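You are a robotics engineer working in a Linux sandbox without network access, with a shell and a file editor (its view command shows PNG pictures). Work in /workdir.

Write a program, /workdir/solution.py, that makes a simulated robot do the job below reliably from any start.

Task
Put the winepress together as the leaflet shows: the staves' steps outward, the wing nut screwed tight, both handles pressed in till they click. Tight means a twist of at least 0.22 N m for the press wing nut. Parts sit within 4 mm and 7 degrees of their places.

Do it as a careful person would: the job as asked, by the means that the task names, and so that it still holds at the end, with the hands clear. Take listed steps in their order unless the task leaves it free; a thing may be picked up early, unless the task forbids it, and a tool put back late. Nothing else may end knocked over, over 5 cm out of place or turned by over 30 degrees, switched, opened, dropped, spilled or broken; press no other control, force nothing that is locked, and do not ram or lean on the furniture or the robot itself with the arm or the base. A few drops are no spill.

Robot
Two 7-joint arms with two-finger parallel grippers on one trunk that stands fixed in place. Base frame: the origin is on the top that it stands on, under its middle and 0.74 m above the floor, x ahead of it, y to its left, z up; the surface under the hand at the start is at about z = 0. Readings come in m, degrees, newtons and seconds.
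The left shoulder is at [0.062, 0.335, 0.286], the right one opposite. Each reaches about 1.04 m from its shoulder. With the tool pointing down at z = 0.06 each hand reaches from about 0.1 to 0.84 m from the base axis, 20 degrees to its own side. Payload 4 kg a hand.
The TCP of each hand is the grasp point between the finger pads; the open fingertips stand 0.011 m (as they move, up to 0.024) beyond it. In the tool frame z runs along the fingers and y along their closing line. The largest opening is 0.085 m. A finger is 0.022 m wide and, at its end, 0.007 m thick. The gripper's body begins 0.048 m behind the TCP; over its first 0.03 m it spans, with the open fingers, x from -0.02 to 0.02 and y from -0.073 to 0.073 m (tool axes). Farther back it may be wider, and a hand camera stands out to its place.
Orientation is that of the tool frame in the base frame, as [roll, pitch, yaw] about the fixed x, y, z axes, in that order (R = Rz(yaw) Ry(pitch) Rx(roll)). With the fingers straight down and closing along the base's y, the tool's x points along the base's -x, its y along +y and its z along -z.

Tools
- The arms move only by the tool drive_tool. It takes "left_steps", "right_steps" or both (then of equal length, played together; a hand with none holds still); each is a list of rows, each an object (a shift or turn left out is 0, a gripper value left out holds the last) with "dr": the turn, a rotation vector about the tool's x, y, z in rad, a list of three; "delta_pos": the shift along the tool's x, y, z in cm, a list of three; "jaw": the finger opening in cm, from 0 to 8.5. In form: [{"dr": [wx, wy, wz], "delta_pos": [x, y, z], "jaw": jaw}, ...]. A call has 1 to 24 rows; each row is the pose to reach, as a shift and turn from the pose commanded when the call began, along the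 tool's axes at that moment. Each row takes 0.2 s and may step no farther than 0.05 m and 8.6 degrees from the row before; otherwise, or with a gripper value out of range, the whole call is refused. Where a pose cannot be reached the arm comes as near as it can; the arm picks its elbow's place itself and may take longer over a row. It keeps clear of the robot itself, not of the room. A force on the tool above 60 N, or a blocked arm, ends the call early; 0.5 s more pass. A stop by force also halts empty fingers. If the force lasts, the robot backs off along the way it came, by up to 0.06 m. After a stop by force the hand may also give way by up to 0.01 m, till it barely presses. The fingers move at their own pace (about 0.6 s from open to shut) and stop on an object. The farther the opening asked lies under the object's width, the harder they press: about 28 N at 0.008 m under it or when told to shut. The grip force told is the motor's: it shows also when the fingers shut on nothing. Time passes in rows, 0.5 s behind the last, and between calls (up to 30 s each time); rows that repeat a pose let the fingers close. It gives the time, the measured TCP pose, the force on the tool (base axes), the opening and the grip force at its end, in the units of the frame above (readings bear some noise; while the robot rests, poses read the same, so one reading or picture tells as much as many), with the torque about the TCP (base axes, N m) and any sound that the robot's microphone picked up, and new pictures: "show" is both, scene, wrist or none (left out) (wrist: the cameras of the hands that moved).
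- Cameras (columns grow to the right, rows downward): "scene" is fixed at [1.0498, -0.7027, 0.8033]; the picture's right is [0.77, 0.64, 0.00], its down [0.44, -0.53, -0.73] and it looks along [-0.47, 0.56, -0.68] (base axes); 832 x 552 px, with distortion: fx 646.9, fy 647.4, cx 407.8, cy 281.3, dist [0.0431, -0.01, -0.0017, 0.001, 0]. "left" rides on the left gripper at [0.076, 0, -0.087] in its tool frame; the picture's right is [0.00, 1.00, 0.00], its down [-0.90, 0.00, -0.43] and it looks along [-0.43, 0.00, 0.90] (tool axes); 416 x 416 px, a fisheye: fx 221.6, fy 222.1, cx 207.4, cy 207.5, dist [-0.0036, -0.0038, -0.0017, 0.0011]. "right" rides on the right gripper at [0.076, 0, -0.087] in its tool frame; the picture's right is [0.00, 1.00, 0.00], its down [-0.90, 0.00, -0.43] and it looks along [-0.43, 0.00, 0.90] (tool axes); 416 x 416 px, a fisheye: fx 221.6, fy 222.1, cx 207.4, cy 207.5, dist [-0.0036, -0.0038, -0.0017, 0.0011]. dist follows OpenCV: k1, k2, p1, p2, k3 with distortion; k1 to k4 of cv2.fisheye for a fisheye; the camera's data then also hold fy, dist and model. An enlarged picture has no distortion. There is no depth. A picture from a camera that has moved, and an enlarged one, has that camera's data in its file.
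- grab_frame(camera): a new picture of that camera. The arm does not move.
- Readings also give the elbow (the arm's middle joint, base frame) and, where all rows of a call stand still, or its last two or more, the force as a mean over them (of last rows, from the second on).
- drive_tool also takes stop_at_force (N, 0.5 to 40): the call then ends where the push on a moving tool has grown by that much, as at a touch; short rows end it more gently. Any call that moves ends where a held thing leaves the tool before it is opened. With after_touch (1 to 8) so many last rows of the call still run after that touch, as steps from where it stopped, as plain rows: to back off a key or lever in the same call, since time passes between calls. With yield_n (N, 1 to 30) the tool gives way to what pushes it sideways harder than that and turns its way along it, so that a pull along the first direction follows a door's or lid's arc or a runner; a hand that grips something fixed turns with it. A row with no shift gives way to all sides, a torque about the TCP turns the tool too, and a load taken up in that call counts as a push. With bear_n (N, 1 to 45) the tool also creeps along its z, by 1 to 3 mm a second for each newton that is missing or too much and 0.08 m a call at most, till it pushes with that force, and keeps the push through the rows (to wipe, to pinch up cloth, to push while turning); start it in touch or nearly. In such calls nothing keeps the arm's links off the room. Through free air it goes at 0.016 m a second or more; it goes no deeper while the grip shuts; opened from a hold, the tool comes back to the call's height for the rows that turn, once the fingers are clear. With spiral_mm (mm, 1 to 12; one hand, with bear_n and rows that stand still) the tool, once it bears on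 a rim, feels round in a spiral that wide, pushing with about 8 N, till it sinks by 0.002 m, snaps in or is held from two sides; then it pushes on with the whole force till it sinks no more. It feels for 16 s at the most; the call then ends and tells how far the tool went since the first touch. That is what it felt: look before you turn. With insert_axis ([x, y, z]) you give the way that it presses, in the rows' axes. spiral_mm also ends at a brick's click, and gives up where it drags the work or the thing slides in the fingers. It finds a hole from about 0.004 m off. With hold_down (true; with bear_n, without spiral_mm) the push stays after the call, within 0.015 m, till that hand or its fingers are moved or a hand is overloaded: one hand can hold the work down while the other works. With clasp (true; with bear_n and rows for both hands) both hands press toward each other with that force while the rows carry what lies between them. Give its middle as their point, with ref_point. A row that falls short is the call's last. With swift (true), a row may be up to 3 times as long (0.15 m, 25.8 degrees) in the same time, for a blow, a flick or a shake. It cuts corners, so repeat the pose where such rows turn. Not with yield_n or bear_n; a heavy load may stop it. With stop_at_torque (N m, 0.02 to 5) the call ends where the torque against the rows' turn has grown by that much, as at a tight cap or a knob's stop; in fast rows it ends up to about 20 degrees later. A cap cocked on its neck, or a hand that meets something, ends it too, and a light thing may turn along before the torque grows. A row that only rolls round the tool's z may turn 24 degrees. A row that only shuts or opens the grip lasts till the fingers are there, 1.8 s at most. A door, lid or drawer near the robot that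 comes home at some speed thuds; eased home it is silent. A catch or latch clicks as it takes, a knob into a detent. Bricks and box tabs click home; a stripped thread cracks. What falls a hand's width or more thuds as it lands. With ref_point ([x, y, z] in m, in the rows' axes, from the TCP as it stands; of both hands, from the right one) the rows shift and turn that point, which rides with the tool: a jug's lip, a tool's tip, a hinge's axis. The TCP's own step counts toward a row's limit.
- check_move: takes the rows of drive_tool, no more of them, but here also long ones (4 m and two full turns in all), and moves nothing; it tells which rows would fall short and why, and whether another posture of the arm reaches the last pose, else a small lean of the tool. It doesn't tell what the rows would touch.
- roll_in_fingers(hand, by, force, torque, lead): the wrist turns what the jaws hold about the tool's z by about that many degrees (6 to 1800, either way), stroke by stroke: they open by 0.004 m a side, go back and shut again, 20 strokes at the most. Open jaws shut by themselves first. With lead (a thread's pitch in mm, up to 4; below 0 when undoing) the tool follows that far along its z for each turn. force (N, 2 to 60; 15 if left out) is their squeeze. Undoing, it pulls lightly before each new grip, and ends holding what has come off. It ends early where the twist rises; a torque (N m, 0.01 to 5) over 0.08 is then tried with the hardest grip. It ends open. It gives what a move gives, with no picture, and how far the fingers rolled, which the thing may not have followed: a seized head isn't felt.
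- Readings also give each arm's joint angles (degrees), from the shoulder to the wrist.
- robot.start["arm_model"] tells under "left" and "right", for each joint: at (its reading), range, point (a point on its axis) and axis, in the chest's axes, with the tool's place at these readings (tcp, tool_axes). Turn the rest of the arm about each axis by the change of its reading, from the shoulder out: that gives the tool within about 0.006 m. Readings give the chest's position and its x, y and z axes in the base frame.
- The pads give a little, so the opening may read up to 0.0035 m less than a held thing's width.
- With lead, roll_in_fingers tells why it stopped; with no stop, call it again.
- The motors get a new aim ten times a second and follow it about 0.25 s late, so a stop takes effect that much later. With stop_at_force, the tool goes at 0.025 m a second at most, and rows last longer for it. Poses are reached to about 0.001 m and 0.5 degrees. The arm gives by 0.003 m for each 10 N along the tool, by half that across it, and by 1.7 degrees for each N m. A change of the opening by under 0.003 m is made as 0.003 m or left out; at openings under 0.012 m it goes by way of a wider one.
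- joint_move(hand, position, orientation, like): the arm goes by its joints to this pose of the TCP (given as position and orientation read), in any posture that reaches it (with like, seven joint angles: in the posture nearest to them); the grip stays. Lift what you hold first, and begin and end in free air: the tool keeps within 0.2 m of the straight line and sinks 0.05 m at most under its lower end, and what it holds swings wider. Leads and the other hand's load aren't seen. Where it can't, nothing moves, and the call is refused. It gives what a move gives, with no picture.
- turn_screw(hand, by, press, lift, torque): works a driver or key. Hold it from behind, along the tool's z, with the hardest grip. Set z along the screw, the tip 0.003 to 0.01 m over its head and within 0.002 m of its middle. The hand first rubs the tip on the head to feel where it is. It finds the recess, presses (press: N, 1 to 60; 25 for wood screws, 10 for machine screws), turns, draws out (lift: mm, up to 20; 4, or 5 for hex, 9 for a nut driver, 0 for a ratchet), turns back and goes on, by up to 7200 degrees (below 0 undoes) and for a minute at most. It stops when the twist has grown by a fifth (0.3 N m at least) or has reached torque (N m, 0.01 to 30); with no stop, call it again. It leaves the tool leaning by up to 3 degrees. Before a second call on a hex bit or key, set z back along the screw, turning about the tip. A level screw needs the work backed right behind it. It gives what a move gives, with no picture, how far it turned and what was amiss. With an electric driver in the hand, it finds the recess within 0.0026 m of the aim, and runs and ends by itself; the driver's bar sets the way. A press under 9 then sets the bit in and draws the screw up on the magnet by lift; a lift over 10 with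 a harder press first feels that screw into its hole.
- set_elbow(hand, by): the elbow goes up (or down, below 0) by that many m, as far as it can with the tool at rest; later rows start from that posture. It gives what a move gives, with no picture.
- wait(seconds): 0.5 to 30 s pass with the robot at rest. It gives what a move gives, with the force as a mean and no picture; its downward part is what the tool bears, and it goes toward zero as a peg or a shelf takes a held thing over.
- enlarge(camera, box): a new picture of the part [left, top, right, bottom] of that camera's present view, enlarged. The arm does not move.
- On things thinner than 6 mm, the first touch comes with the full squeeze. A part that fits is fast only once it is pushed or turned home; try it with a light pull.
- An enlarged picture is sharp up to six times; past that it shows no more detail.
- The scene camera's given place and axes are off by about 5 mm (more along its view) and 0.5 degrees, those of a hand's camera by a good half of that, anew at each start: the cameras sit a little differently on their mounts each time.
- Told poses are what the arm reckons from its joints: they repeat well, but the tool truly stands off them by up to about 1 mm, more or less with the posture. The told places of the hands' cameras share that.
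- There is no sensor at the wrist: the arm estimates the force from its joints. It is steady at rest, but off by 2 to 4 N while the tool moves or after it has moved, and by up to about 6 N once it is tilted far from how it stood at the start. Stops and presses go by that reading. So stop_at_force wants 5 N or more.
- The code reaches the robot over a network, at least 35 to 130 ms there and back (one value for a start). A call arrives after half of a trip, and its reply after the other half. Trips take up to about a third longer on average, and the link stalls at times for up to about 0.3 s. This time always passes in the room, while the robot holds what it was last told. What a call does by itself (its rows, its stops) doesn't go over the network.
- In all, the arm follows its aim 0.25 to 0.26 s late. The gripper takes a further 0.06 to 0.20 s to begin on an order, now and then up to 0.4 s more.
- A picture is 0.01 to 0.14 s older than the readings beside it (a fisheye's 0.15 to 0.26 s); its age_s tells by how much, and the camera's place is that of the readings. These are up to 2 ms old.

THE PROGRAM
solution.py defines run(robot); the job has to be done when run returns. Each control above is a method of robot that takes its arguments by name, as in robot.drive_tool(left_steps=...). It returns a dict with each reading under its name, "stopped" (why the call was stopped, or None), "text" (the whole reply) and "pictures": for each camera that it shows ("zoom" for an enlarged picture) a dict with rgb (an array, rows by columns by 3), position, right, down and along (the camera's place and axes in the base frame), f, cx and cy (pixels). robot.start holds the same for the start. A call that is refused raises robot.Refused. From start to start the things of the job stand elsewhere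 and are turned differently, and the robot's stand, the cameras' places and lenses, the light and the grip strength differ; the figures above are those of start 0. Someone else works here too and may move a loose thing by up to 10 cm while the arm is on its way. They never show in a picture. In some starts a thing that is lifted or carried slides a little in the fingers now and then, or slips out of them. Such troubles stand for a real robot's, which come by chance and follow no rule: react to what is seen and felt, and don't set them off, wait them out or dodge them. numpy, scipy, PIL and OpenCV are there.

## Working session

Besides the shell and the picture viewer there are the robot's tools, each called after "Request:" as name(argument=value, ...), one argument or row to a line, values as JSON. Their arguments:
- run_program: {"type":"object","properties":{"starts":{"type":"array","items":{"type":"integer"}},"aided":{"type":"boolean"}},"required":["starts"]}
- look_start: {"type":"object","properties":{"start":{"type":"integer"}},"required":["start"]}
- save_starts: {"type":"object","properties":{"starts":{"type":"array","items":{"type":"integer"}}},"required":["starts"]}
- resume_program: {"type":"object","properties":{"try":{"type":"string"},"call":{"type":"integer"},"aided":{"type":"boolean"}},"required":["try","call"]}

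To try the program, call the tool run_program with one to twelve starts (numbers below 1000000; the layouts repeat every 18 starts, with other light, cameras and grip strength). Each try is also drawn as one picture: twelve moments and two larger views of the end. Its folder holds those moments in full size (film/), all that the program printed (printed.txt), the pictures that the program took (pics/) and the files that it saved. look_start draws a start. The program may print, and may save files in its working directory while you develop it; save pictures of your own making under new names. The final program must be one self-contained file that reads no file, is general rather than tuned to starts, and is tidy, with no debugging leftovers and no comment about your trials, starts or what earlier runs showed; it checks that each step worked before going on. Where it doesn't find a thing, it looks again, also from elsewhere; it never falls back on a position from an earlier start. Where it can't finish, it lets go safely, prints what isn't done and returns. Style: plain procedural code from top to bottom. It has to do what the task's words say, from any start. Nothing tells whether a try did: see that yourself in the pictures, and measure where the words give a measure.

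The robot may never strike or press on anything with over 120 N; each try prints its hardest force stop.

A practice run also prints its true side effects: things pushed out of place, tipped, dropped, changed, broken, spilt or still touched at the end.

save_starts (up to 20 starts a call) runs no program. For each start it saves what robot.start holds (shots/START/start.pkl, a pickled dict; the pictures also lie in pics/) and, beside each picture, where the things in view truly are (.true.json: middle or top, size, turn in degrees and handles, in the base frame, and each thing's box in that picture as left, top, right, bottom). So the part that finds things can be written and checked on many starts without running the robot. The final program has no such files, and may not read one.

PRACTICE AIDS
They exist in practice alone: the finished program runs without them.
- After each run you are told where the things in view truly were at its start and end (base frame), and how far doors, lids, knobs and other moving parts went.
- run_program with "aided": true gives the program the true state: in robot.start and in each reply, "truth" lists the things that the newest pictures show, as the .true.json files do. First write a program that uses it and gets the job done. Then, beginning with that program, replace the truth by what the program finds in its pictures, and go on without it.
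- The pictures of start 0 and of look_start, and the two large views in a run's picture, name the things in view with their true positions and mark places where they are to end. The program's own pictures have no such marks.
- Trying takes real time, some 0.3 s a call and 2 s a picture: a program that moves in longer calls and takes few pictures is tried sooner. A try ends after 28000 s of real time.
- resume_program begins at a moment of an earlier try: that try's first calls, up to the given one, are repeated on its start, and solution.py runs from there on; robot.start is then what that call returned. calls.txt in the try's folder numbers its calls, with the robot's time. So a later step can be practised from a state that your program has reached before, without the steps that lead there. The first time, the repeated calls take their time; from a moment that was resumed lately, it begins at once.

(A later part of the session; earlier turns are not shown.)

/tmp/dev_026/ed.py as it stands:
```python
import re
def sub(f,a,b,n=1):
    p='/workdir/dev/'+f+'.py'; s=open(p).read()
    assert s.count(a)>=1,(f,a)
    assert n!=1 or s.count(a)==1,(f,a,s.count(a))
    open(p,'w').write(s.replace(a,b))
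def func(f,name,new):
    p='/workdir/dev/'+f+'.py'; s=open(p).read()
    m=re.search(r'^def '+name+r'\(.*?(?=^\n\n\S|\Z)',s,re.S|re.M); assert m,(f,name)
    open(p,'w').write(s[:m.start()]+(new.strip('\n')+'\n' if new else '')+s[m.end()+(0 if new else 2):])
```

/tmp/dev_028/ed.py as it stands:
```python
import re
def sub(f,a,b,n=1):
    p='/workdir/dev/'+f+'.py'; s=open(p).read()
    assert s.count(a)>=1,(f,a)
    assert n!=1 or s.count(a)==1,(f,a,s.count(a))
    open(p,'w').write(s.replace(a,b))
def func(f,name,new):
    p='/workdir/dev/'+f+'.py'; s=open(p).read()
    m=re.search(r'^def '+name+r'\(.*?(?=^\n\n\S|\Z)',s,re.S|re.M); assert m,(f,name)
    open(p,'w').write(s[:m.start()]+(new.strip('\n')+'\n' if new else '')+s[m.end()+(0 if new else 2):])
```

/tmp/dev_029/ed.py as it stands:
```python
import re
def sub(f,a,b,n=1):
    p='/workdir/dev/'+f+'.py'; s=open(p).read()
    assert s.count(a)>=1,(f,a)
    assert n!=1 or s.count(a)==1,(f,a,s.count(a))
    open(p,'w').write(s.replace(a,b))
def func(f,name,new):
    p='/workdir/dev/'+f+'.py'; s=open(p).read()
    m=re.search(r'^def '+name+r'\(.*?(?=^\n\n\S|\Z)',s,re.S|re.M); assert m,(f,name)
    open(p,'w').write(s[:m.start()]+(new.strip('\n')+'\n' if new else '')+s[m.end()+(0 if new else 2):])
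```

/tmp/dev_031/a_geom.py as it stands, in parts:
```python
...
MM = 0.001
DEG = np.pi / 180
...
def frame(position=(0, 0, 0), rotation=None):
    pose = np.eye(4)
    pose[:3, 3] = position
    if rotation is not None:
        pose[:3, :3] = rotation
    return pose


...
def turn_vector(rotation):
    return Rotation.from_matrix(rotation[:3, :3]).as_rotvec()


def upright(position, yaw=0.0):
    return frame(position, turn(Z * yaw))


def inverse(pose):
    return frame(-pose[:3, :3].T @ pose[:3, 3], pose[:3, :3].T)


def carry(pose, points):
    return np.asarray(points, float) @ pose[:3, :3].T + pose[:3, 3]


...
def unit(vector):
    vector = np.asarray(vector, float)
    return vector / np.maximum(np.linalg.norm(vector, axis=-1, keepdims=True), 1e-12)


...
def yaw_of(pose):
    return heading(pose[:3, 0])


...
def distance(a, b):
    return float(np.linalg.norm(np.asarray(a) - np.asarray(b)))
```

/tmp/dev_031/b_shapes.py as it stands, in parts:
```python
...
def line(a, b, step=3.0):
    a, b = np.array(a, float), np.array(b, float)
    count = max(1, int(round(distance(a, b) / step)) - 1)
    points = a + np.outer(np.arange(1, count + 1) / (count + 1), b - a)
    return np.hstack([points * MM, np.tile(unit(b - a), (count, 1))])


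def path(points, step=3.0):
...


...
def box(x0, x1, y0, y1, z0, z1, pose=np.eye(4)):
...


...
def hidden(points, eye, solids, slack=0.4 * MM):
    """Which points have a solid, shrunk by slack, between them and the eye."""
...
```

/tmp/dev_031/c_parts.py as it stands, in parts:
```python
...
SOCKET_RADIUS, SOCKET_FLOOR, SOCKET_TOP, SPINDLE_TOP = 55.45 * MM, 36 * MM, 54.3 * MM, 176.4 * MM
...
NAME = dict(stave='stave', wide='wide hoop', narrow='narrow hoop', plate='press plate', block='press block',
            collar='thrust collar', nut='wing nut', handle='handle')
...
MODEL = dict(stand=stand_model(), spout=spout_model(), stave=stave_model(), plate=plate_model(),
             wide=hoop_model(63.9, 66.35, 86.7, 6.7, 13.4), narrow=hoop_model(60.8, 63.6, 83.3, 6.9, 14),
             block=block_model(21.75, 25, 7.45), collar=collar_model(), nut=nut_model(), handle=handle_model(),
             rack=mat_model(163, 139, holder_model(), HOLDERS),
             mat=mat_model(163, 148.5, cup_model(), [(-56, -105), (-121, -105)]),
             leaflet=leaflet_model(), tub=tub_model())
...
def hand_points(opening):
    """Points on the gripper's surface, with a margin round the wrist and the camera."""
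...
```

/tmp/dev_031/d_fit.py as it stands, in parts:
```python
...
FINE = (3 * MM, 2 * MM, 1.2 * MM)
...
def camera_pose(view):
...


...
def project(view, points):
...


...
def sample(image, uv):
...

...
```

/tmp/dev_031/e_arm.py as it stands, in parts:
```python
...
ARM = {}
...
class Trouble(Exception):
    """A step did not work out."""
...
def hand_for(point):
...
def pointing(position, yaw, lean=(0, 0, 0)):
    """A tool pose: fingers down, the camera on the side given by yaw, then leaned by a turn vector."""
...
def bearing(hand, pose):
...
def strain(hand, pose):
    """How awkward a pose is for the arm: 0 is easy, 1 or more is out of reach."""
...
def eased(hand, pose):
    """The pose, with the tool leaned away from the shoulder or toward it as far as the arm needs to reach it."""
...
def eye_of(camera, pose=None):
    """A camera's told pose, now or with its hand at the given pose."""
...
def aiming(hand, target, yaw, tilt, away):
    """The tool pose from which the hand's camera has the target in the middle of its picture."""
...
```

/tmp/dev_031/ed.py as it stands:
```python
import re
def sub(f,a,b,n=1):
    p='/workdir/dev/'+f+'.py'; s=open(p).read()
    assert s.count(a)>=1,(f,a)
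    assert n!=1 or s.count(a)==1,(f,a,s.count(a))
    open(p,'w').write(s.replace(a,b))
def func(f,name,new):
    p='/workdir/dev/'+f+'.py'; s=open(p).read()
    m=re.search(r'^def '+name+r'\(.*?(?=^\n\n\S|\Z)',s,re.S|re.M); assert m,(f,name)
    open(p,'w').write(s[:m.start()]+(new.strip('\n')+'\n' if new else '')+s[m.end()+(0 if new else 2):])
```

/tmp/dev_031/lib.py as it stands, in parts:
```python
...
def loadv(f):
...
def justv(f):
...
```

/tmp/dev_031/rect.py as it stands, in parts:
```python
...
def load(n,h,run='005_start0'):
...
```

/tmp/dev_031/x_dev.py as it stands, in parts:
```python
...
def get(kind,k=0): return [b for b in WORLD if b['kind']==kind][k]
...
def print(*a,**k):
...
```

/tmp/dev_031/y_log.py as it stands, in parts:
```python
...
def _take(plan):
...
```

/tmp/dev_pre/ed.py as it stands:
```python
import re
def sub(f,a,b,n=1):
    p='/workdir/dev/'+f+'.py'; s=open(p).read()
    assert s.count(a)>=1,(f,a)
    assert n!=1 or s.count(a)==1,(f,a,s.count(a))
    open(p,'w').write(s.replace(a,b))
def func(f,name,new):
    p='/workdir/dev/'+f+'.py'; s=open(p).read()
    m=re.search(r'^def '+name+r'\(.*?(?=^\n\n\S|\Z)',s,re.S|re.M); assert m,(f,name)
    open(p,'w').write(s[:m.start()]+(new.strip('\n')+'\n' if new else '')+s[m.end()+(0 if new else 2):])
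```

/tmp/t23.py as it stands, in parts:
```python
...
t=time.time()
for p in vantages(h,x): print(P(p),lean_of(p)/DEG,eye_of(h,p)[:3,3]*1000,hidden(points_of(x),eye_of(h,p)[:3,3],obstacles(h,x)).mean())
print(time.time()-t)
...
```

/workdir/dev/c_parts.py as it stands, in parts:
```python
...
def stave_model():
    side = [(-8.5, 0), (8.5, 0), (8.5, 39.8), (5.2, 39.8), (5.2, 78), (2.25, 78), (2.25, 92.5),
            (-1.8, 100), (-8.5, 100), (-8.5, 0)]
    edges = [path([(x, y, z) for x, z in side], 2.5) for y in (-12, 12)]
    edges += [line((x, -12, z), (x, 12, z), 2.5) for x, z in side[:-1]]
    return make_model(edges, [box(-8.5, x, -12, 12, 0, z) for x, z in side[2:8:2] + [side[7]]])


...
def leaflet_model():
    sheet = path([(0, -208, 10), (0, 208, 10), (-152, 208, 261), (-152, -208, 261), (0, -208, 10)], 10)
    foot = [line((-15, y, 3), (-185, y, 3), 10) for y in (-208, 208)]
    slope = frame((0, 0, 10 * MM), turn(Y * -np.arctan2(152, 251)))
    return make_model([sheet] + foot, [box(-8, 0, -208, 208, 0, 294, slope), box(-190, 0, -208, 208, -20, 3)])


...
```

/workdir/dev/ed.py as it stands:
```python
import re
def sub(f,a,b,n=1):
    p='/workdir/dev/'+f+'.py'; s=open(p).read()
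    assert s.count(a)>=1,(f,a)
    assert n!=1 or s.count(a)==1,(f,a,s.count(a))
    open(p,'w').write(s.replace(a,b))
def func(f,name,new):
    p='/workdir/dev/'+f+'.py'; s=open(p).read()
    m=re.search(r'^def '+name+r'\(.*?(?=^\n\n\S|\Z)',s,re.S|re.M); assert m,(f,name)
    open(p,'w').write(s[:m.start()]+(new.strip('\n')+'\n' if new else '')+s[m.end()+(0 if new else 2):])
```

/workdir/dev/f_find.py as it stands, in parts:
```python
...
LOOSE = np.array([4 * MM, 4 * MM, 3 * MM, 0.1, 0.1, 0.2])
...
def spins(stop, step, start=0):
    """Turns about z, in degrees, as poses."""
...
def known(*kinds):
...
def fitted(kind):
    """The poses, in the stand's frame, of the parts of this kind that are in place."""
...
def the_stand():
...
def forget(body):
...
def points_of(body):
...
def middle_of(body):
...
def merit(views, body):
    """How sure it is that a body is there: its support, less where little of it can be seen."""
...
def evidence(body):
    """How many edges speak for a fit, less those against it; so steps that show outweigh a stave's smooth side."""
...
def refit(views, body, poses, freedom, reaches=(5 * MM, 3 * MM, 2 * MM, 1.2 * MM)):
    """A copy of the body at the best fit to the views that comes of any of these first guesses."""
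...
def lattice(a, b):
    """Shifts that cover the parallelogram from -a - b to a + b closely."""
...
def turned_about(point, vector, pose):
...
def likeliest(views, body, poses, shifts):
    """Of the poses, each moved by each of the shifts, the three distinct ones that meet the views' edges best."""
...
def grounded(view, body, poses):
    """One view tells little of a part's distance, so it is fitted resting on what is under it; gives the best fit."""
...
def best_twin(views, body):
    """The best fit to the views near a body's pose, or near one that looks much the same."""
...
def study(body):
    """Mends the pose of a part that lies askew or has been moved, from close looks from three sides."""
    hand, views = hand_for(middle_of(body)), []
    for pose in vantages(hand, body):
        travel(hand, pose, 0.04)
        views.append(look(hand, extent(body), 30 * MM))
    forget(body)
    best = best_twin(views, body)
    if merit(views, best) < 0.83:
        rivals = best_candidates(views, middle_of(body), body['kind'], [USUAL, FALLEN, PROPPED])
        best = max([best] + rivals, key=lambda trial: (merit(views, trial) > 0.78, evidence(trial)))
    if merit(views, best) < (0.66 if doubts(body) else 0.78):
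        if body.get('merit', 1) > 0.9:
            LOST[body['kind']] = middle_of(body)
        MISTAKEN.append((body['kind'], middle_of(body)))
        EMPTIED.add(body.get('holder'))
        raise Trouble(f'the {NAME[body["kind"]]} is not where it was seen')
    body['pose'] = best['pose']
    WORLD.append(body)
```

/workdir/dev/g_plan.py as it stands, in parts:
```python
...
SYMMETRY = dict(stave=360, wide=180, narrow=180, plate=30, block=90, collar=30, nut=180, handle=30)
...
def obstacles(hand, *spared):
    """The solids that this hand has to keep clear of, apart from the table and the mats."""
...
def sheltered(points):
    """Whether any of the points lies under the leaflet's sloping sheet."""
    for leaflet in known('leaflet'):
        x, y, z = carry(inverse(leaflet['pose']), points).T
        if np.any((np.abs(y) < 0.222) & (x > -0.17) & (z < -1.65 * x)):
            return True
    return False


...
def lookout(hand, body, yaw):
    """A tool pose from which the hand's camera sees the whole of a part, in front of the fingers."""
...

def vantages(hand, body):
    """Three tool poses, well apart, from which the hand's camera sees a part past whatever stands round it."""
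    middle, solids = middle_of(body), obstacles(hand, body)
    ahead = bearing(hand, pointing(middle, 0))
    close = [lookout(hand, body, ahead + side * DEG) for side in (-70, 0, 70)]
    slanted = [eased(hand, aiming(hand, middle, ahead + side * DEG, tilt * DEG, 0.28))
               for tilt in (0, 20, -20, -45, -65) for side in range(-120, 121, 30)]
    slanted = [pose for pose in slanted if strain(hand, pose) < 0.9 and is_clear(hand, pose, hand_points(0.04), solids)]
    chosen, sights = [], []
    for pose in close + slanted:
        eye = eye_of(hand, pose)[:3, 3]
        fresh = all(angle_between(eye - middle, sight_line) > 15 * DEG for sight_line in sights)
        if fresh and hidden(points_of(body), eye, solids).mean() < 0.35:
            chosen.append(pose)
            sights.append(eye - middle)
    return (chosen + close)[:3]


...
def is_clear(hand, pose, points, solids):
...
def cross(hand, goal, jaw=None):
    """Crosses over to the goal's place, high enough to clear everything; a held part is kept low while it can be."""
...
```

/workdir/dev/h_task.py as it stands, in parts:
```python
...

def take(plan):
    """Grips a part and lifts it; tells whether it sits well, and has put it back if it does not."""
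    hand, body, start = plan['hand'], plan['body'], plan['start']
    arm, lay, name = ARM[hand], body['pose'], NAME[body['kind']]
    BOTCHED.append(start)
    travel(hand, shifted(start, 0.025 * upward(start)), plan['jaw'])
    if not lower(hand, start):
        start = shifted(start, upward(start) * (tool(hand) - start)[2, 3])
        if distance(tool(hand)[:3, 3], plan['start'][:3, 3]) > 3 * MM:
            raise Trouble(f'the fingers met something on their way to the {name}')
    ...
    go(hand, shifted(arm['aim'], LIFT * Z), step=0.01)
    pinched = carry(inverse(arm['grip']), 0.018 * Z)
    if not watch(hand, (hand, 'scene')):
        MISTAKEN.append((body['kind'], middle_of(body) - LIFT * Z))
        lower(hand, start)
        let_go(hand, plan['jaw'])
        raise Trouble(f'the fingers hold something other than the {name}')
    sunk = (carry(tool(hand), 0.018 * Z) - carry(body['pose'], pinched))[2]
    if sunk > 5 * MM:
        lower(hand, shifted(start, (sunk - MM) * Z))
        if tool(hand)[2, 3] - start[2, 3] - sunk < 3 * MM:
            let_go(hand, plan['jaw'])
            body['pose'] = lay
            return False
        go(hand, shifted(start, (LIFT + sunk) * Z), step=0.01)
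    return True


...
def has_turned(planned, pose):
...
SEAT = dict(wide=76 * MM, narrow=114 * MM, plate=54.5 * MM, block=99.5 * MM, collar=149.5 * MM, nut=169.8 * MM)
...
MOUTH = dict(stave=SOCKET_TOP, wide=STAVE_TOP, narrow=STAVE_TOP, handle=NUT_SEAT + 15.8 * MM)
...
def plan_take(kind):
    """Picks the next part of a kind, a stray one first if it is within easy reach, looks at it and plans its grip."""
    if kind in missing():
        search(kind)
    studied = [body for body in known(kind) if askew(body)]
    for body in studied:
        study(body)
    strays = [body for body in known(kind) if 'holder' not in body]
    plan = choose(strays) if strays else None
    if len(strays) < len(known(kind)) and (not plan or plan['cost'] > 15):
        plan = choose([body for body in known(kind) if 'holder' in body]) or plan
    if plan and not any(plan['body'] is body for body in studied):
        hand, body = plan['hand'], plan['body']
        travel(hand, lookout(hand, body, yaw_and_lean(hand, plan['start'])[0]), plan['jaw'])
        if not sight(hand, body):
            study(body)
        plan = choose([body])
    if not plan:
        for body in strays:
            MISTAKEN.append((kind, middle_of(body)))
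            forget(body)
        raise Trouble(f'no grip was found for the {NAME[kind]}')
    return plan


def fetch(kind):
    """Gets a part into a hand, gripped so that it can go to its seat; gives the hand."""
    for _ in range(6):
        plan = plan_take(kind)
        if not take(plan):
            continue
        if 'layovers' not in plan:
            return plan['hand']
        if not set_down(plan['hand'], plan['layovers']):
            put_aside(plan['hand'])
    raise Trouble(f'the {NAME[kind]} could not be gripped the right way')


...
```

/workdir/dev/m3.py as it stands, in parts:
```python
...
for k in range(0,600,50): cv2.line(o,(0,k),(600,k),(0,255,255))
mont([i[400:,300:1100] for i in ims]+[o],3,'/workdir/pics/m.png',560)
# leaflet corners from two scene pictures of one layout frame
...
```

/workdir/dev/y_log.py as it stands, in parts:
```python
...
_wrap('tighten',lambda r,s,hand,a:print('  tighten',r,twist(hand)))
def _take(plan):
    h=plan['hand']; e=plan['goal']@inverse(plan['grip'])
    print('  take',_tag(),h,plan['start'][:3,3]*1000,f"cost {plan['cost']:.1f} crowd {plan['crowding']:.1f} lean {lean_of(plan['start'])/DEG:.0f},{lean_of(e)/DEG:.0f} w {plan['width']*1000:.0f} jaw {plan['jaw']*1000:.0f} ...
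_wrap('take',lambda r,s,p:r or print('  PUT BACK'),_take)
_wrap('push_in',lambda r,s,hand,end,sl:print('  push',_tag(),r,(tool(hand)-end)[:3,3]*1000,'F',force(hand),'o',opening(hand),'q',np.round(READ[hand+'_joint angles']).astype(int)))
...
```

```bash
cd /workdir; python3 - <<'EOF'
exec(open('/workdir/dev/ed.py').read())
sub('c_parts','box(-8, 0, -208, 208, 0, 294, slope)','box(-8, 0, -214, 214, 0, 294, slope)')
sub('g_plan','np.abs(y) < 0.222','np.abs(y) < 0.225')
EOF
for d in runs/029_start* runs/030_start* runs/031_start* ; do n=$(ls $d | grep -cE "^v.*_[0-9]_study"); [ $n -gt 0 ] && echo $d $n $(ls $d | grep -E "^v.*_[0-9]_study" | head -9 | cut -c1-7| tr '\n' ' '); done; grep -E "^  study" runs/031_start35/log.txt | head -30 | cut -c1-150
```

```text
runs/029_start1 6 v0303_9 v0306_9 v0309_9 v0328_9 v0331_9 v0334_9
runs/029_start6 6 v0178_4 v0182_4 v0185_4 v0204_4 v0207_4 v0210_4
runs/029_start8 3 v0222_6 v0226_6 v0229_6
runs/030_start32 3 v0219_6 v0222_6 v0225_6
runs/031_start19 9 v0198_5 v0201_5 v0204_5 v0224_5 v0227_5 v0230_5 v0396_9 v0399_9 v0402_9
runs/031_start21 24 v0138_2 v0141_2 v0144_2 v0163_2 v0166_2 v0169_2 v0189_2 v0192_2 v0195_2
runs/031_start23 6 v0229_6 v0232_6 v0235_6 v0259_6 v0263_6 v0266_6
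runs/031_start35 69 v0272_7 v0275_7 v0278_7 v0307_7 v0310_7 v0313_7 v0410_8 v0413_8 v0416_8
  study [1432s #416 5437r] [ 634.19 -167.71   22.73] up [-0.76  0.65 -0.09] low 8.7 0.94
  study [1491s #441 5560r] [ 491.22 -296.7    18.66] up [ 1.   -0.    0.01] low 9.6 0.90
  study [1543s #462 5664r] [ 491.25 -296.94   18.99] up [1.   0.01 0.01] low 10.1 0.92
  study [1596s #483 5777r] [ 492.53 -291.1    19.04] up [ 1.   -0.    0.01] low 10.1 0.93
  study [1648s #503 5903r] [ 493.58 -294.32   18.9 ] up [ 1.   -0.04  0.01] low 9.5 0.87
  study [1701s #523 6024r] [ 496.96 -299.77   19.13] up [ 1.   -0.02  0.01] low 9.8 0.92
  study [1761s #549 6156r] [ 498.62 -302.28   19.36] up [ 1.   -0.03  0.02] low 9.8 0.92
  study [1815s #570 6267r] [ 499.35 -302.76   19.24] up [ 1.   -0.04  0.02] low 9.4 0.92
  study [1868s #591 6375r] [ 499.72 -303.62   19.47] up [ 1.   -0.01  0.02] low 10.0 0.92
  study [1922s #612 6488r] [ 498.34 -306.9    19.5 ] up [ 1.   -0.01  0.02] low 9.9 0.92
  study [1977s #633 6608r] [ 499.16 -306.7    19.08] up [ 1.   -0.03  0.02] low 9.3 0.90
  study [2031s #655 6729r] [ 498.41 -305.63   19.65] up [ 1.   -0.03  0.02] low 9.6 0.88
  study [2092s #682 6853r] [ 498.73 -306.26   18.69] up [ 1.   -0.03  0.01] low 9.2 0.93
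  study [2145s #703 6972r] [ 499.19 -302.34   19.78] up [ 1.   -0.05  0.02] low 9.8 0.89
  study [2199s #724 7102r] [ 496.83 -302.44   19.77] up [ 1.   -0.03  0.02] low 10.0 0.92
  study [2254s #745 7229r] [ 497.52 -299.63   18.66] up [ 1.   -0.01  0.01] low 9.7 0.92
  study [2308s #766 7355r] [ 498.5  -297.68   19.1 ] up [ 1.   -0.    0.01] low 10.0 0.93
  study [2417s #809 7614r] [ 497.61 -299.27   20.07] up [ 1.   -0.03  0.02] low 10.3 0.89
  study [2470s #829 7721r] [ 497.7  -298.89   19.29] up [ 1.   -0.04  0.02] low 9.6 0.89
  study [2526s #849 7825r] [ 499.06 -299.51   19.38] up [ 1.   -0.04  0.01] low 9.9 0.88
  study [2584s #869 7956r] [ 499.01 -294.34   15.23] up [-1.    0.   -0.08] low 7.5 0.96
```

```bash
cd /workdir; cat > /tmp/ds.py <<'EOF'
exec(open('/workdir/dev/lib.py').read())
import glob
sets=[]
for d in sorted(glob.glob('/workdir/runs/02[789]_start*')+glob.glob('/workdir/runs/03[01]_start*')):
    fs=sorted(glob.glob(d+'/v*_[0-9]_study_*'))
    tr=[fs[i:i+3] for i in range(0,len(fs)-2,3)]
    if len(tr)>8: tr=tr[:6]+tr[-3:]
    sets+=tr
print(len(sets)); pickle.dump(sets,open('/tmp/sets.pkl','wb'))
EOF
python3 /tmp/ds.py; python3 -c "
import pickle,collections
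s=pickle.load(open('/tmp/sets.pkl','rb')); print(collections.Counter(t[0].split('/')[3] for t in s))"
```

```text
54
Counter({'028_start11': 9, '028_start15': 9, '031_start35': 9, '031_start21': 8, '028_start12': 6, '031_start19': 3, '028_start14': 2, '029_start1': 2, '029_start6': 2, '031_start23': 2, '029_start8': 1, '030_start32': 1})
```

```bash
cd /workdir; cat > /tmp/ds2.py <<'EOF'
exec(open('/workdir/dev/lib.py').read())
sets=pickle.load(open('/tmp/sets.pkl','rb')); out=[]
import multiprocessing as mp
def job(tr):
    try:
        vs=[justv(f) for f in tr[:2]]+[loadv(tr[2])]
    except Exception as e: return None
    c=camera_pose(vs[2]); 
    b=min(known('stave'),key=lambda b:sum(np.linalg.norm(project(v,middle_of(b))-np.array(v['image'].shape[1::-1])/2) for v in vs))
    forget(b); x=best_twin(vs,b); m=merit(vs,x)
    return tr,b['pose'],x['pose'],m
with mp.Pool(2) as p: out=p.map(job,sets)
out=[o for o in out if o and o[3]>0.7]
pickle.dump(out,open('/tmp/sets2.pkl','wb'))
for i,(tr,p0,p,m) in enumerate(out): print(i,tr[0][14:40],round(m,2),'up',np.round(p[2,:3],2))
EOF
OMP_NUM_THREADS=1 python3 /tmp/ds2.py
```

```text
0 028_start11/v0073_0_study_ 0.7 up [ 0.37 -0.01  0.93]
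1 028_start11/v0092_0_study_ 0.91 up [0.42 0.   0.91]
2 028_start11/v0192_1_study_ 0.85 up [1.   0.01 0.02]
3 028_start11/v0229_2_study_ 0.84 up [1.   0.02 0.01]
4 028_start11/v0262_2_study_ 0.85 up [1.   0.02 0.01]
5 028_start11/v0330_3_study_ 0.81 up [1.   0.02 0.03]
6 028_start11/v0340_3_study_ 0.87 up [0.97 0.14 0.19]
7 028_start11/v0369_3_study_ 0.84 up [1.   0.02 0.01]
8 028_start12/v0080_0_study_ 0.9 up [1.   0.   0.03]
9 028_start12/v0119_0_study_ 0.93 up [ 1.   -0.03  0.02]
10 028_start12/v0144_0_study_ 0.94 up [ 1.   -0.02  0.03]
11 028_start12/v0274_2_study_ 0.93 up [ 0.05  0.99 -0.11]
12 028_start12/v0305_2_study_ 0.99 up [-0.01  1.    0.02]
13 028_start12/v0379_3_study_ 0.95 up [ 0.99 -0.04 -0.14]
14 028_start14/v0072_0_study_ 0.97 up [ 1.   -0.05  0.03]
15 028_start14/v0203_2_study_ 0.83 up [1.   0.   0.01]
16 028_start15/v0072_0_study_ 0.91 up [ 1.   -0.02  0.02]
17 028_start15/v0099_0_study_ 0.91 up [1.   0.01 0.01]
18 028_start15/v0137_0_study_ 0.92 up [1.   0.02 0.01]
19 028_start15/v0178_0_study_ 0.89 up [1.   0.   0.02]
20 028_start15/v0238_0_study_ 0.93 up [1.   0.03 0.01]
21 028_start15/v0390_1_study_ 0.96 up [-0.25  0.    0.97]
22 028_start15/v0436_1_study_ 0.86 up [ 0.43 -0.28  0.86]
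23 029_start1/v0303_9_study_r 0.92 up [ 0.84  0.54 -0.05]
24 029_start1/v0328_9_study_r 0.92 up [1. 0. 0.]
25 029_start6/v0178_4_study_r 0.88 up [-0.  1.  0.]
26 029_start6/v0204_4_study_r 0.95 up [0.05 1.   0.  ]
27 029_start8/v0222_6_study_r 0.96 up [ 1.   -0.01 -0.  ]
28 030_start32/v0219_6_study_ 0.91 up [ 1.   -0.    0.01]
29 031_start19/v0198_5_study_ 0.91 up [-0. -1.  0.]
30 031_start19/v0224_5_study_ 0.88 up [-0.04 -1.    0.02]
31 031_start19/v0396_9_study_ 0.89 up [-0.   -0.28  0.96]
32 031_start21/v0189_2_study_ 0.86 up [ 1.   -0.06  0.  ]
33 031_start21/v0520_9_study_ 0.85 up [ 0.76 -0.65 -0.01]
34 031_start21/v0538_9_study_ 0.85 up [ 0.68 -0.73 -0.04]
35 031_start21/v0564_9_study_ 0.87 up [ 0.01 -1.    0.01]
36 031_start23/v0229_6_study_ 0.9 up [ 0.98 -0.01 -0.18]
37 031_start23/v0259_6_study_ 0.95 up [ 1.   -0.09 -0.01]
38 031_start35/v0410_8_study_ 0.94 up [-0.76  0.65 -0.09]
39 031_start35/v0435_8_study_ 0.88 up [ 1.   -0.04  0.01]
40 031_start35/v0455_8_study_ 0.92 up [1.   0.01 0.01]
41 031_start35/v0476_8_study_ 0.93 up [ 1.   -0.    0.01]
42 031_start35/v0823_8_study_ 0.9 up [ 1.   -0.04  0.02]
43 031_start35/v0843_8_study_ 0.89 up [ 1.   -0.04  0.01]
44 031_start35/v0863_8_study_ 0.82 up [ 1.   -0.09  0.01]
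```

```bash
cd /workdir; cat > /tmp/ds3.py <<'EOF'
exec(open('/workdir/dev/lib.py').read())
out=pickle.load(open('/tmp/sets2.pkl','rb')); tiles=[]
for i,(tr,p0,p,m) in enumerate(out):
    if abs(p[2,2])>0.3 or i in(3,4,7,9,10,41,42,43): continue
    vs=[justv(f) for f in tr[:2]]+[loadv(tr[2])]
    mid=carry(p,(0,0,.05)); ax=p[:3,2]
    side=lambda v:abs(unit(camera_pose(v)[:3,3]-mid)@unit(np.cross(ax,Z)))
    v=max(vs,key=side); eye=camera_pose(v)[:3,3]; up=unit(np.cross(unit(eye-mid),ax))
    s,t=np.meshgrid(np.linspace(-.06,.06,400),np.linspace(.022,-.022,147))
    uv=project(v,mid+s[...,None]*ax+t[...,None]*up); im=np.ascontiguousarray(np.clip(sample(v['image'],uv),0,255).astype('u1')[...,::-1])
    cv2.putText(im,f"{i} {p[2,0]:.1f},{p[2,1]:.1f}",(2,14),0,.5,(0,0,255),2); tiles.append(im)
while len(tiles)%4: tiles.append(tiles[0]*0)
cv2.imwrite('/workdir/pics/m.png',np.vstack([np.hstack(tiles[i:i+4]) for i in range(0,len(tiles),4)]))
EOF
python3 /tmp/ds3.py
```

```text
(no output)
```

View /workdir/pics/m.png

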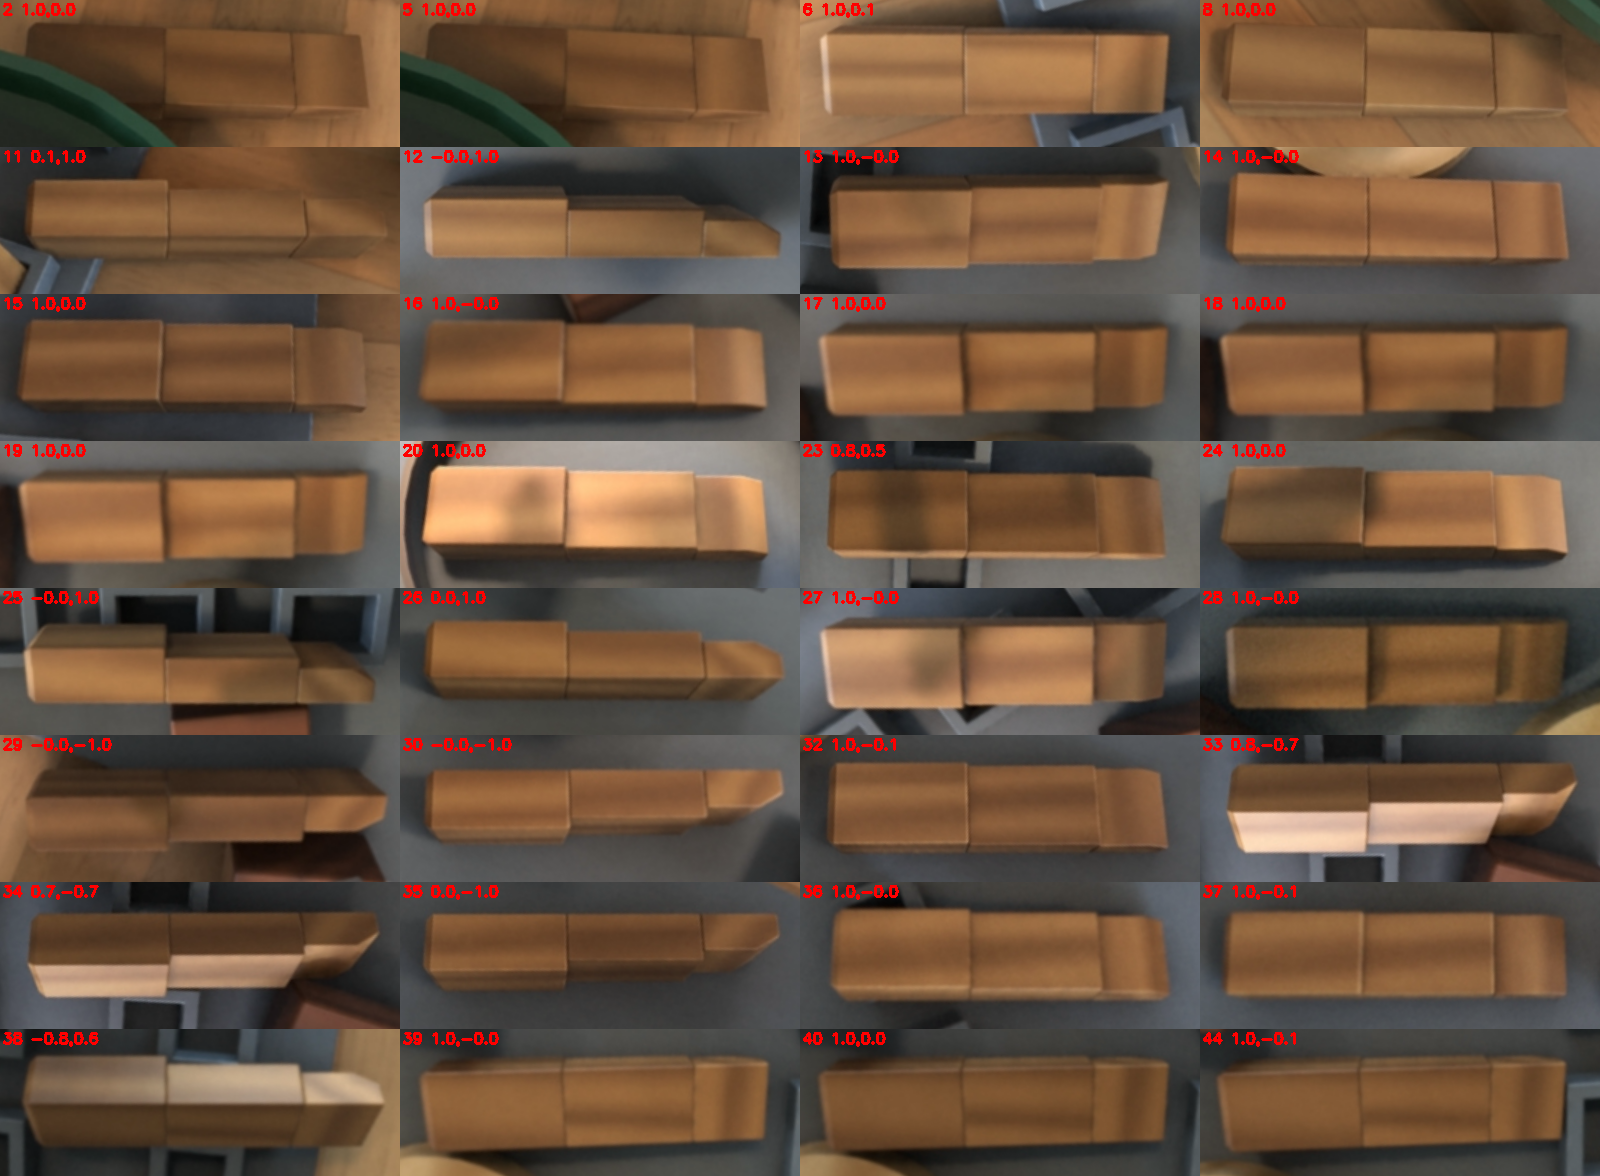

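```bash
cd /workdir; python3 - <<'EOF'
exec(open('/workdir/dev/ed.py').read())
sub('c_parts','''    edges += [line((x, -12, z), (x, 12, z), 2.5) for x, z in side[:-1]]
''','''    edges += [line((x, -12, z), (x, 12, z), 2.5) for x, z in side[:-1]]
    edges += [path([(x, -12, z), (-8.5, -12, z), (-8.5, 12, z), (x, 12, z)], 2.5) for x, z in (side[3], side[5])]
''')
EOF
cat > /tmp/ds4.py <<'EOF'
exec(open('/workdir/dev/lib.py').read())
out=pickle.load(open('/tmp/sets2.pkl','rb'))
import multiprocessing as mp
def job(a):
    i,(tr,p0,p,m)=a
    vs=[justv(f) for f in tr[:2]]+[loadv(tr[2])]
    b=min(known('stave'),key=lambda b:sum(np.linalg.norm(project(v,middle_of(b))-np.array(v['image'].shape[1::-1])/2) for v in vs))
    forget(b); rec=[]; f0=globals()['fit']
    def fit2(views,bodies,*a,**k): f0(views,bodies,*a,**k); rec.append(bodies[0])
    globals()['fit']=fit2; x=best_twin(vs,b); globals()['fit']=f0
    oth=[r for r in rec if np.linalg.norm(turn_vector(inverse(r['pose'])@x['pose']))>1]; o=max(oth,key=evidence)
    ch=np.linalg.norm(turn_vector(inverse(p)@x['pose']))>1
    return f"{i} {tr[0][14:34]} m {m:.2f}->{merit(vs,x):.2f} up {np.round(x['pose'][2,:3],1)} {'CHANGED' if ch else ''} ev {evidence(x):.0f} ({x['support']:.2f}/{x['shown']}) vs {evidence(o):.0f} ({o['support']:.2f}/{o['shown']}) {np.round(o['pose'][2,:3],1)} low {points_of(x)[:,2].min()*1000:.1f}"
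with mp.Pool(2) as p: print('\n'.join(p.map(job,list(enumerate(out)))))
EOF
OMP_NUM_THREADS=1 python3 /tmp/ds4.py
```

```text
0 028_start11/v0073_0_ m 0.70->0.71 up [ 0.4 -0.   0.9]  ev 253 (0.71/602) vs 20 (0.54/279) [-0.  0. -1.] low 10.6
1 028_start11/v0092_0_ m 0.91->0.91 up [0.4 0.  0.9]  ev 474 (0.91/574) vs 374 (0.87/504) [-0.5  0.   0.9] low 11.2
2 028_start11/v0192_1_ m 0.85->0.90 up [-1.  -0.  -0.1] CHANGED ev 345 (0.90/436) vs 341 (0.85/480) [1. 0. 0.] low -0.5
3 028_start11/v0229_2_ m 0.84->0.89 up [-1.  -0.  -0.1] CHANGED ev 344 (0.89/440) vs 313 (0.84/465) [1. 0. 0.] low -0.1
4 028_start11/v0262_2_ m 0.85->0.84 up [1. 0. 0.]  ev 327 (0.84/480) vs 307 (0.88/403) [-1.   0.  -0.1] low 1.9
5 028_start11/v0330_3_ m 0.81->0.87 up [-1.  -0.  -0.1] CHANGED ev 326 (0.87/437) vs 284 (0.81/462) [1. 0. 0.] low -1.0
6 028_start11/v0340_3_ m 0.87->0.87 up [1.  0.1 0.2]  ev 384 (0.87/516) vs 373 (0.93/438) [-1.  -0.1  0.1] low -3.6
7 028_start11/v0369_3_ m 0.84->0.90 up [-1.  -0.  -0.1] CHANGED ev 325 (0.90/411) vs 317 (0.84/466) [1. 0. 0.] low -0.3
8 028_start12/v0080_0_ m 0.90->0.91 up [ 1. -0.  0.]  ev 371 (0.91/457) vs 363 (0.93/419) [-1.   0.  -0.1] low -0.4
9 028_start12/v0119_0_ m 0.93->0.96 up [-1.   0.  -0.1] CHANGED ev 438 (0.96/478) vs 433 (0.92/518) [ 1. -0.  0.] low 7.9
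10 028_start12/v0144_0_ m 0.94->0.99 up [-1.   0.  -0.1] CHANGED ev 422 (0.99/434) vs 422 (0.94/480) [ 1. -0.  0.] low 7.5
11 028_start12/v0274_2_ m 0.93->0.93 up [ 0.1  1.  -0.1]  ev 335 (0.93/390) vs 140 (0.66/447) [-0.1 -1.  -0.1] low -0.6
12 028_start12/v0305_2_ m 0.99->0.98 up [-0.  1.  0.]  ev 338 (0.99/348) vs 140 (0.65/469) [-1. -0.  0.] low 6.3
13 028_start12/v0379_3_ m 0.95->0.95 up [ 1.  -0.  -0.1]  ev 453 (0.95/505) vs 381 (0.87/518) [-1.   0.  -0.2] low 8.3
14 028_start14/v0072_0_ m 0.97->0.97 up [ 1. -0.  0.]  ev 488 (0.97/518) vs 446 (0.97/472) [-1.   0.  -0.1] low 9.2
15 028_start14/v0203_2_ m 0.83->0.83 up [1. 0. 0.]  ev 286 (0.84/425) vs 250 (0.84/369) [-1.  -0.  -0.1] low 6.7
16 028_start15/v0072_0_ m 0.91->0.91 up [ 1. -0.  0.]  ev 394 (0.91/484) vs 312 (0.89/399) [-1.   0.  -0.1] low 7.4
17 028_start15/v0099_0_ m 0.91->0.91 up [1. 0. 0.]  ev 394 (0.91/486) vs 319 (0.90/399) [-1.  -0.1 -0.1] low 7.5
18 028_start15/v0137_0_ m 0.92->0.92 up [1. 0. 0.]  ev 415 (0.92/492) vs 347 (0.92/414) [-1.  -0.  -0.1] low 7.8
19 028_start15/v0178_0_ m 0.89->0.89 up [1. 0. 0.]  ev 376 (0.89/479) vs 321 (0.90/398) [-1.  -0.1 -0.1] low 7.4
20 028_start15/v0238_0_ m 0.93->0.93 up [1. 0. 0.]  ev 465 (0.93/539) vs 359 (0.91/442) [-1.  -0.  -0.1] low 7.2
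21 028_start15/v0390_1_ m 0.96->0.92 up [-0.2  0.   1. ]  ev 281 (0.92/335) vs 104 (0.67/306) [ 0.2 -0.   1. ] low 9.1
22 028_start15/v0436_1_ m 0.86->0.86 up [ 0.4 -0.3  0.9]  ev 423 (0.86/585) vs 215 (0.72/488) [-0.6  0.2  0.8] low 51.9
23 029_start1/v0303_9_s m 0.92->0.92 up [ 0.8  0.5 -0.1]  ev 434 (0.92/523) vs 288 (0.79/498) [-0.8 -0.5 -0.1] low 8.6
24 029_start1/v0328_9_s m 0.92->0.92 up [1. 0. 0.]  ev 420 (0.92/506) vs 336 (0.91/411) [-1.  -0.  -0.1] low 7.8
25 029_start6/v0178_4_s m 0.88->0.87 up [ 0.  1. -0.]  ev 328 (0.87/444) vs 108 (0.61/480) [-1.   0.1 -0. ] low 21.5
26 029_start6/v0204_4_s m 0.95->0.94 up [0.1 1.  0. ]  ev 384 (0.94/437) vs 100 (0.62/430) [ 0. -1.  0.] low 7.6
27 029_start8/v0222_6_s m 0.96->0.96 up [ 1. -0. -0.]  ev 481 (0.96/527) vs 386 (0.91/471) [-1.   0.  -0.1] low 20.6
28 030_start32/v0219_6_ m 0.91->0.91 up [ 1. -0.  0.]  ev 390 (0.91/479) vs 360 (0.93/417) [-1.   0.  -0.1] low 7.4
29 031_start19/v0198_5_ m 0.91->0.89 up [-0. -1.  0.]  ev 346 (0.89/439) vs 125 (0.65/412) [ 0.  1. -0.] low 8.1
30 031_start19/v0224_5_ m 0.88->0.89 up [-0. -1.  0.]  ev 325 (0.90/407) vs 58 (0.57/397) [0.1 1.  0.1] low 6.8
31 031_start19/v0396_9_ m 0.89->0.89 up [-0.  -0.3  1. ]  ev 385 (0.91/469) vs 175 (0.69/448) [-0.1  0.3  0.9] low 7.3
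32 031_start21/v0189_2_ m 0.86->0.86 up [ 1.  -0.1  0. ]  ev 331 (0.87/443) vs 317 (0.91/391) [-1.   0.1 -0.1] low 6.8
33 031_start21/v0520_9_ m 0.85->0.86 up [ 0.8 -0.7 -0. ]  ev 393 (0.86/543) vs 260 (0.76/504) [-0.8  0.6 -0.1] low 11.0
34 031_start21/v0538_9_ m 0.85->0.85 up [ 0.7 -0.7 -0. ]  ev 376 (0.85/537) vs 214 (0.71/507) [-0.7  0.7 -0.1] low 9.5
35 031_start21/v0564_9_ m 0.87->0.88 up [ 0. -1.  0.]  ev 320 (0.88/423) vs 79 (0.61/359) [0.1 1.  0. ] low 7.7
36 031_start23/v0229_6_ m 0.90->0.90 up [ 1.  -0.  -0.2]  ev 418 (0.90/518) vs 366 (0.87/491) [-1.   0.  -0.2] low 9.1
37 031_start23/v0259_6_ m 0.95->0.95 up [ 1.  -0.1 -0. ]  ev 428 (0.95/477) vs 373 (0.93/430) [-1.   0.1 -0.1] low 7.3
38 031_start35/v0410_8_ m 0.94->0.93 up [-0.8  0.6 -0.1]  ev 436 (0.93/504) vs 251 (0.72/570) [ 0.8 -0.6 -0. ] low 8.8
39 031_start35/v0435_8_ m 0.88->0.88 up [ 1. -0.  0.]  ev 421 (0.88/551) vs 368 (0.92/434) [-1.  -0.  -0.1] low 9.3
40 031_start35/v0455_8_ m 0.92->0.92 up [1. 0. 0.]  ev 423 (0.92/504) vs 377 (0.93/434) [-1.  -0.  -0.1] low 10.1
41 031_start35/v0476_8_ m 0.93->0.93 up [ 1. -0.  0.]  ev 433 (0.93/506) vs 372 (0.93/433) [-1.  -0.  -0.1] low 10.1
42 031_start35/v0823_8_ m 0.90->0.90 up [ 1. -0.  0.]  ev 445 (0.90/555) vs 433 (0.95/477) [-1.   0.  -0.1] low 9.6
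43 031_start35/v0843_8_ m 0.89->0.88 up [ 1. -0.  0.]  ev 425 (0.88/555) vs 375 (0.89/478) [-1.   0.  -0.1] low 9.9
44 031_start35/v0863_8_ m 0.82->0.97 up [-1.   0.  -0.1] CHANGED ev 405 (0.97/434) vs 354 (0.82/554) [ 1.  -0.1  0. ] low 7.5
```

```bash
cd /workdir; cat > /tmp/ds5.py <<'EOF'
exec(open('/workdir/dev/lib.py').read())
import glob,multiprocessing as mp
NEW=MODEL['stave']; OLD=dict(NEW,edges=NEW['edges'][:len(NEW['edges'])-sum(len(path([(x,-12,z),(-8.5,-12,z),(-8.5,12,z),(x,12,z)],2.5)) for x,z in((5.2,39.8),(2.25,78)))])
rs=np.random.RandomState(0)
S=[f for f in sorted(glob.glob('/workdir/runs/03[01]_start*/v*_[0-9]_sight_*'))]; S=[S[i] for i in rs.permutation(len(S))[:50]]
def sight_job(f):
    res=[]
    for M in(OLD,NEW):
        MODEL['stave']=M; view=loadv(f)
        body=min(known('stave'),key=lambda b:np.linalg.norm(project(view,middle_of(b))-208)); forget(body)
        shifts = lattice(10 * MM * X, 10 * MM * Y)
        for flip in (0, 180):
            poses = [turned_about(middle_of(body), Z * (flip + yaw) * DEG, body['pose']) for yaw in (0, -12, -8, -4, 4, 8, 12)]
            res.append(merit([view],grounded(view, body, poses[:1] + likeliest([view], body, poses, shifts))))
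    return res
Q=[f for f in sorted(glob.glob('/workdir/runs/03[01]_start*/v*_[0-9]_seen_seated_scene*'))]; Q=[Q[i] for i in rs.permutation(len(Q))[:60]]
def seat_job(f):
    res=[]; n=int(f.split('/v')[-1][:4]); g=glob.glob(os.path.dirname(f)+f'/v{n-1:04d}*')[0]
    for M in(OLD,NEW):
        MODEL['stave']=M; views=[justv(g),loadv(f)]
        body=[b for b in known('stave') if 'seat' in b][0]
        for flip in spins(360,180):
            p=refit(views,body,[body['pose']@flip],LOOSE * (0.4, 0.4, 0.7, 0.3, 0.3, 0.2), FINE); res+=[evidence(p),p['support']]
    return res
with mp.Pool(2) as p:
    a=np.array(p.map(sight_job,S)); b=np.array(p.map(seat_job,Q))
print('sight merit old',np.sort(a[:,0])[:6],'new',np.sort(a[:,2])[:6],a[:,0].mean(),a[:,2].mean())
print('margin old',np.sort(a[:,0]-a[:,1])[:10],'new',np.sort(a[:,2]-a[:,3])[:10])
print('seat ratio old',np.sort(b[:,2]/b[:,0])[-8:],'new',np.sort(b[:,6]/b[:,4])[-8:],'support',b[:,1].min(),b[:,5].min(),b[:,1].mean(),b[:,5].mean())
EOF
time OMP_NUM_THREADS=1 python3 /tmp/ds5.py
```

```text
sight merit old [0.82 0.88 0.88 0.89 0.9  0.9 ] new [0.81 0.86 0.89 0.89 0.9  0.9 ] 0.9375777256349971 0.9286442488764137
margin old [0.16 0.19 0.22 0.23 0.24 0.24 0.25 0.25 0.25 0.26] new [0.19 0.19 0.2  0.23 0.24 0.25 0.25 0.25 0.26 0.26]
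seat ratio old [0.43 0.46 0.46 0.47 0.48 0.49 0.52 0.57] new [0.45 0.45 0.45 0.47 0.49 0.5  0.51 0.54] support 0.8685500928981108 0.8794228134662501 0.9553844427412034 0.9429623961004189
real	0m21.889s
user	0m38.060s
sys	0m0.779s
```

```bash
cd /workdir; cat > /tmp/e5.py <<'EOF'
exec(open('/workdir/dev/ed.py').read())
func('g_plan','vantages','''
def vantages(hand, body):
    """Tool poses from which the hand's camera has a free view of a part: three well apart, and one side-on."""
    middle, solids = middle_of(body), obstacles(hand, body)
    ahead = bearing(hand, pointing(middle, 0))
    close = [lookout(hand, body, ahead + side * DEG) for side in (-70, 0, 70)]
    slanted = [eased(hand, aiming(hand, middle, ahead + side * DEG, tilt * DEG, 0.28))
               for tilt in (0, 20, -20, -45, -65, 32) for side in range(-120, 121, 30)]
    poses = close + [p for p in slanted if strain(hand, p) < 0.8 and is_clear(hand, p, hand_points(0.04), solids)]
    poses = [p for p in poses if hidden(points_of(body), eye_of(hand, p)[:3, 3], solids).mean() < 0.35] or close
    sights, chosen = np.array([unit(eye_of(hand, pose)[:3, 3] - middle) for pose in poses]), []
    for k, sight_line in enumerate(sights):
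        if len(chosen) < 3 and np.all(sights[chosen] @ sight_line < np.cos(15 * DEG)):
            chosen.append(k)
    side_on = np.abs(sights @ body['pose'][:3, 1]).argmax()
    return [poses[k] for k in sorted({*chosen, side_on})]
''')
sub('f_find','from close looks from three sides.','from close looks from several sides.')
sub('h_task','''def take(plan):
    """Grips a part and lifts it; tells whether it sits well, and has put it back if it does not."""''','''def take(plan, picky):
    """Grips a part and lifts it; tells whether it is held. With picky, one that has slid down is put back."""''')
sub('h_task','    if sunk > 5 * MM:\n',"    if picky and sunk > 5 * MM and not has_turned(lay, body['pose']):\n")
sub('h_task','''    for _ in range(6):
        plan = plan_take(kind)
        if not take(plan):''','''    for attempt in range(6):
        plan = plan_take(kind)
        if not take(plan, attempt < 2):''')
sub('y_log','def _take(plan):','def _take(plan,picky):')
sub('y_log',"lambda r,s,p:r or print('  PUT BACK')","lambda r,s,p,k:r or print('  PUT BACK')")

# seats
func('h_task','seats','''
def nut_holes(place):
    return [place @ frame((x * MM, 0, 5.9 * MM)) for x in (-46, 46)]


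def free_seats(kind):
    """The poses, in the stand's frame, that are free for a part of this kind."""
    if kind == 'stave':
        places = [spin @ frame((SOCKET_RADIUS, 0, SOCKET_FLOOR)) for spin in spins(360, 36)]
    elif kind == 'handle':
        places = nut_holes(fitted('nut')[0])
    else:
        places = [frame(Z * (SEAT[kind] + 25 * MM * len(fitted(kind))))]
    return [p for p in places if all(distance(p[:3, 3], q[:3, 3]) > 0.015 for q in fitted(kind))]


def seats(kind):
    """The poses that the next part of a kind may take, and how far above them it enters the press."""
    places = [the_stand()['pose'] @ place for place in free_seats(kind)]
    if kind == 'stave':
        shoulder = ARM[hand_for(np.mean([middle_of(b) for b in known('stave')], 0))]['shoulder']
        places = [max(places, key=lambda place: distance(place[:3, 3], shoulder))]
    goals = [upright(p[:3, 3], yaw_of(p)) @ spin for p in places for spin in spins(360, SYMMETRY[kind])]
    return goals, MOUTH.get(kind, SPINDLE_TOP) - goals[0][2, 3]


def claim_seat(body):
    """If a loose part has come to lie in a seat of its own, it stays there."""
    pose = inverse(the_stand()['pose']) @ body['pose']
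    for place in free_seats(body['kind']):
        seat = place if body['kind'] == 'stave' else upright(place[:3, 3], yaw_of(pose))
        if distance(seat[:3, 3], pose[:3, 3]) < 3 * MM and np.linalg.norm(turn_vector(inverse(seat) @ pose)) < 6 * DEG:
            body['seat'] = seat
            raise Trouble(f'the {NAME[body["kind"]]} has dropped into its place')
''')
sub('h_task','''    for body in studied:
        study(body)
''','''    for body in studied:
        claim_seat(body)
        study(body)
        claim_seat(body)
''')
EOF
python3 /tmp/e5.py; python3 /tmp/t23.py | head -5
```

```text
[319.02 -73.94   0.  ] [0.   0.   0.09] [-103.64  230.31   11.64] [234.56 172.81   9.17] [  98.16   34.29 -106.84]
[189.9  146.83 278.31] [-176.24  -31.81    0.63] 0.9999999999999002 [263.42 172.49 364.17] 0.0
[257.14 164.56 178.23] [179.25  16.41   0.  ] 0.0 [333.39 178.43 264.43] 0.0
[228.86 196.85 178.23] [147.03 103.84   0.  ] 0.0 [254.97 269.82 264.43] 0.0
[337.53 179.4  130.17] [169.6   15.52 -48.63] 31.999999999999986 [447.12 199.43 162.2 ] 0.0
```

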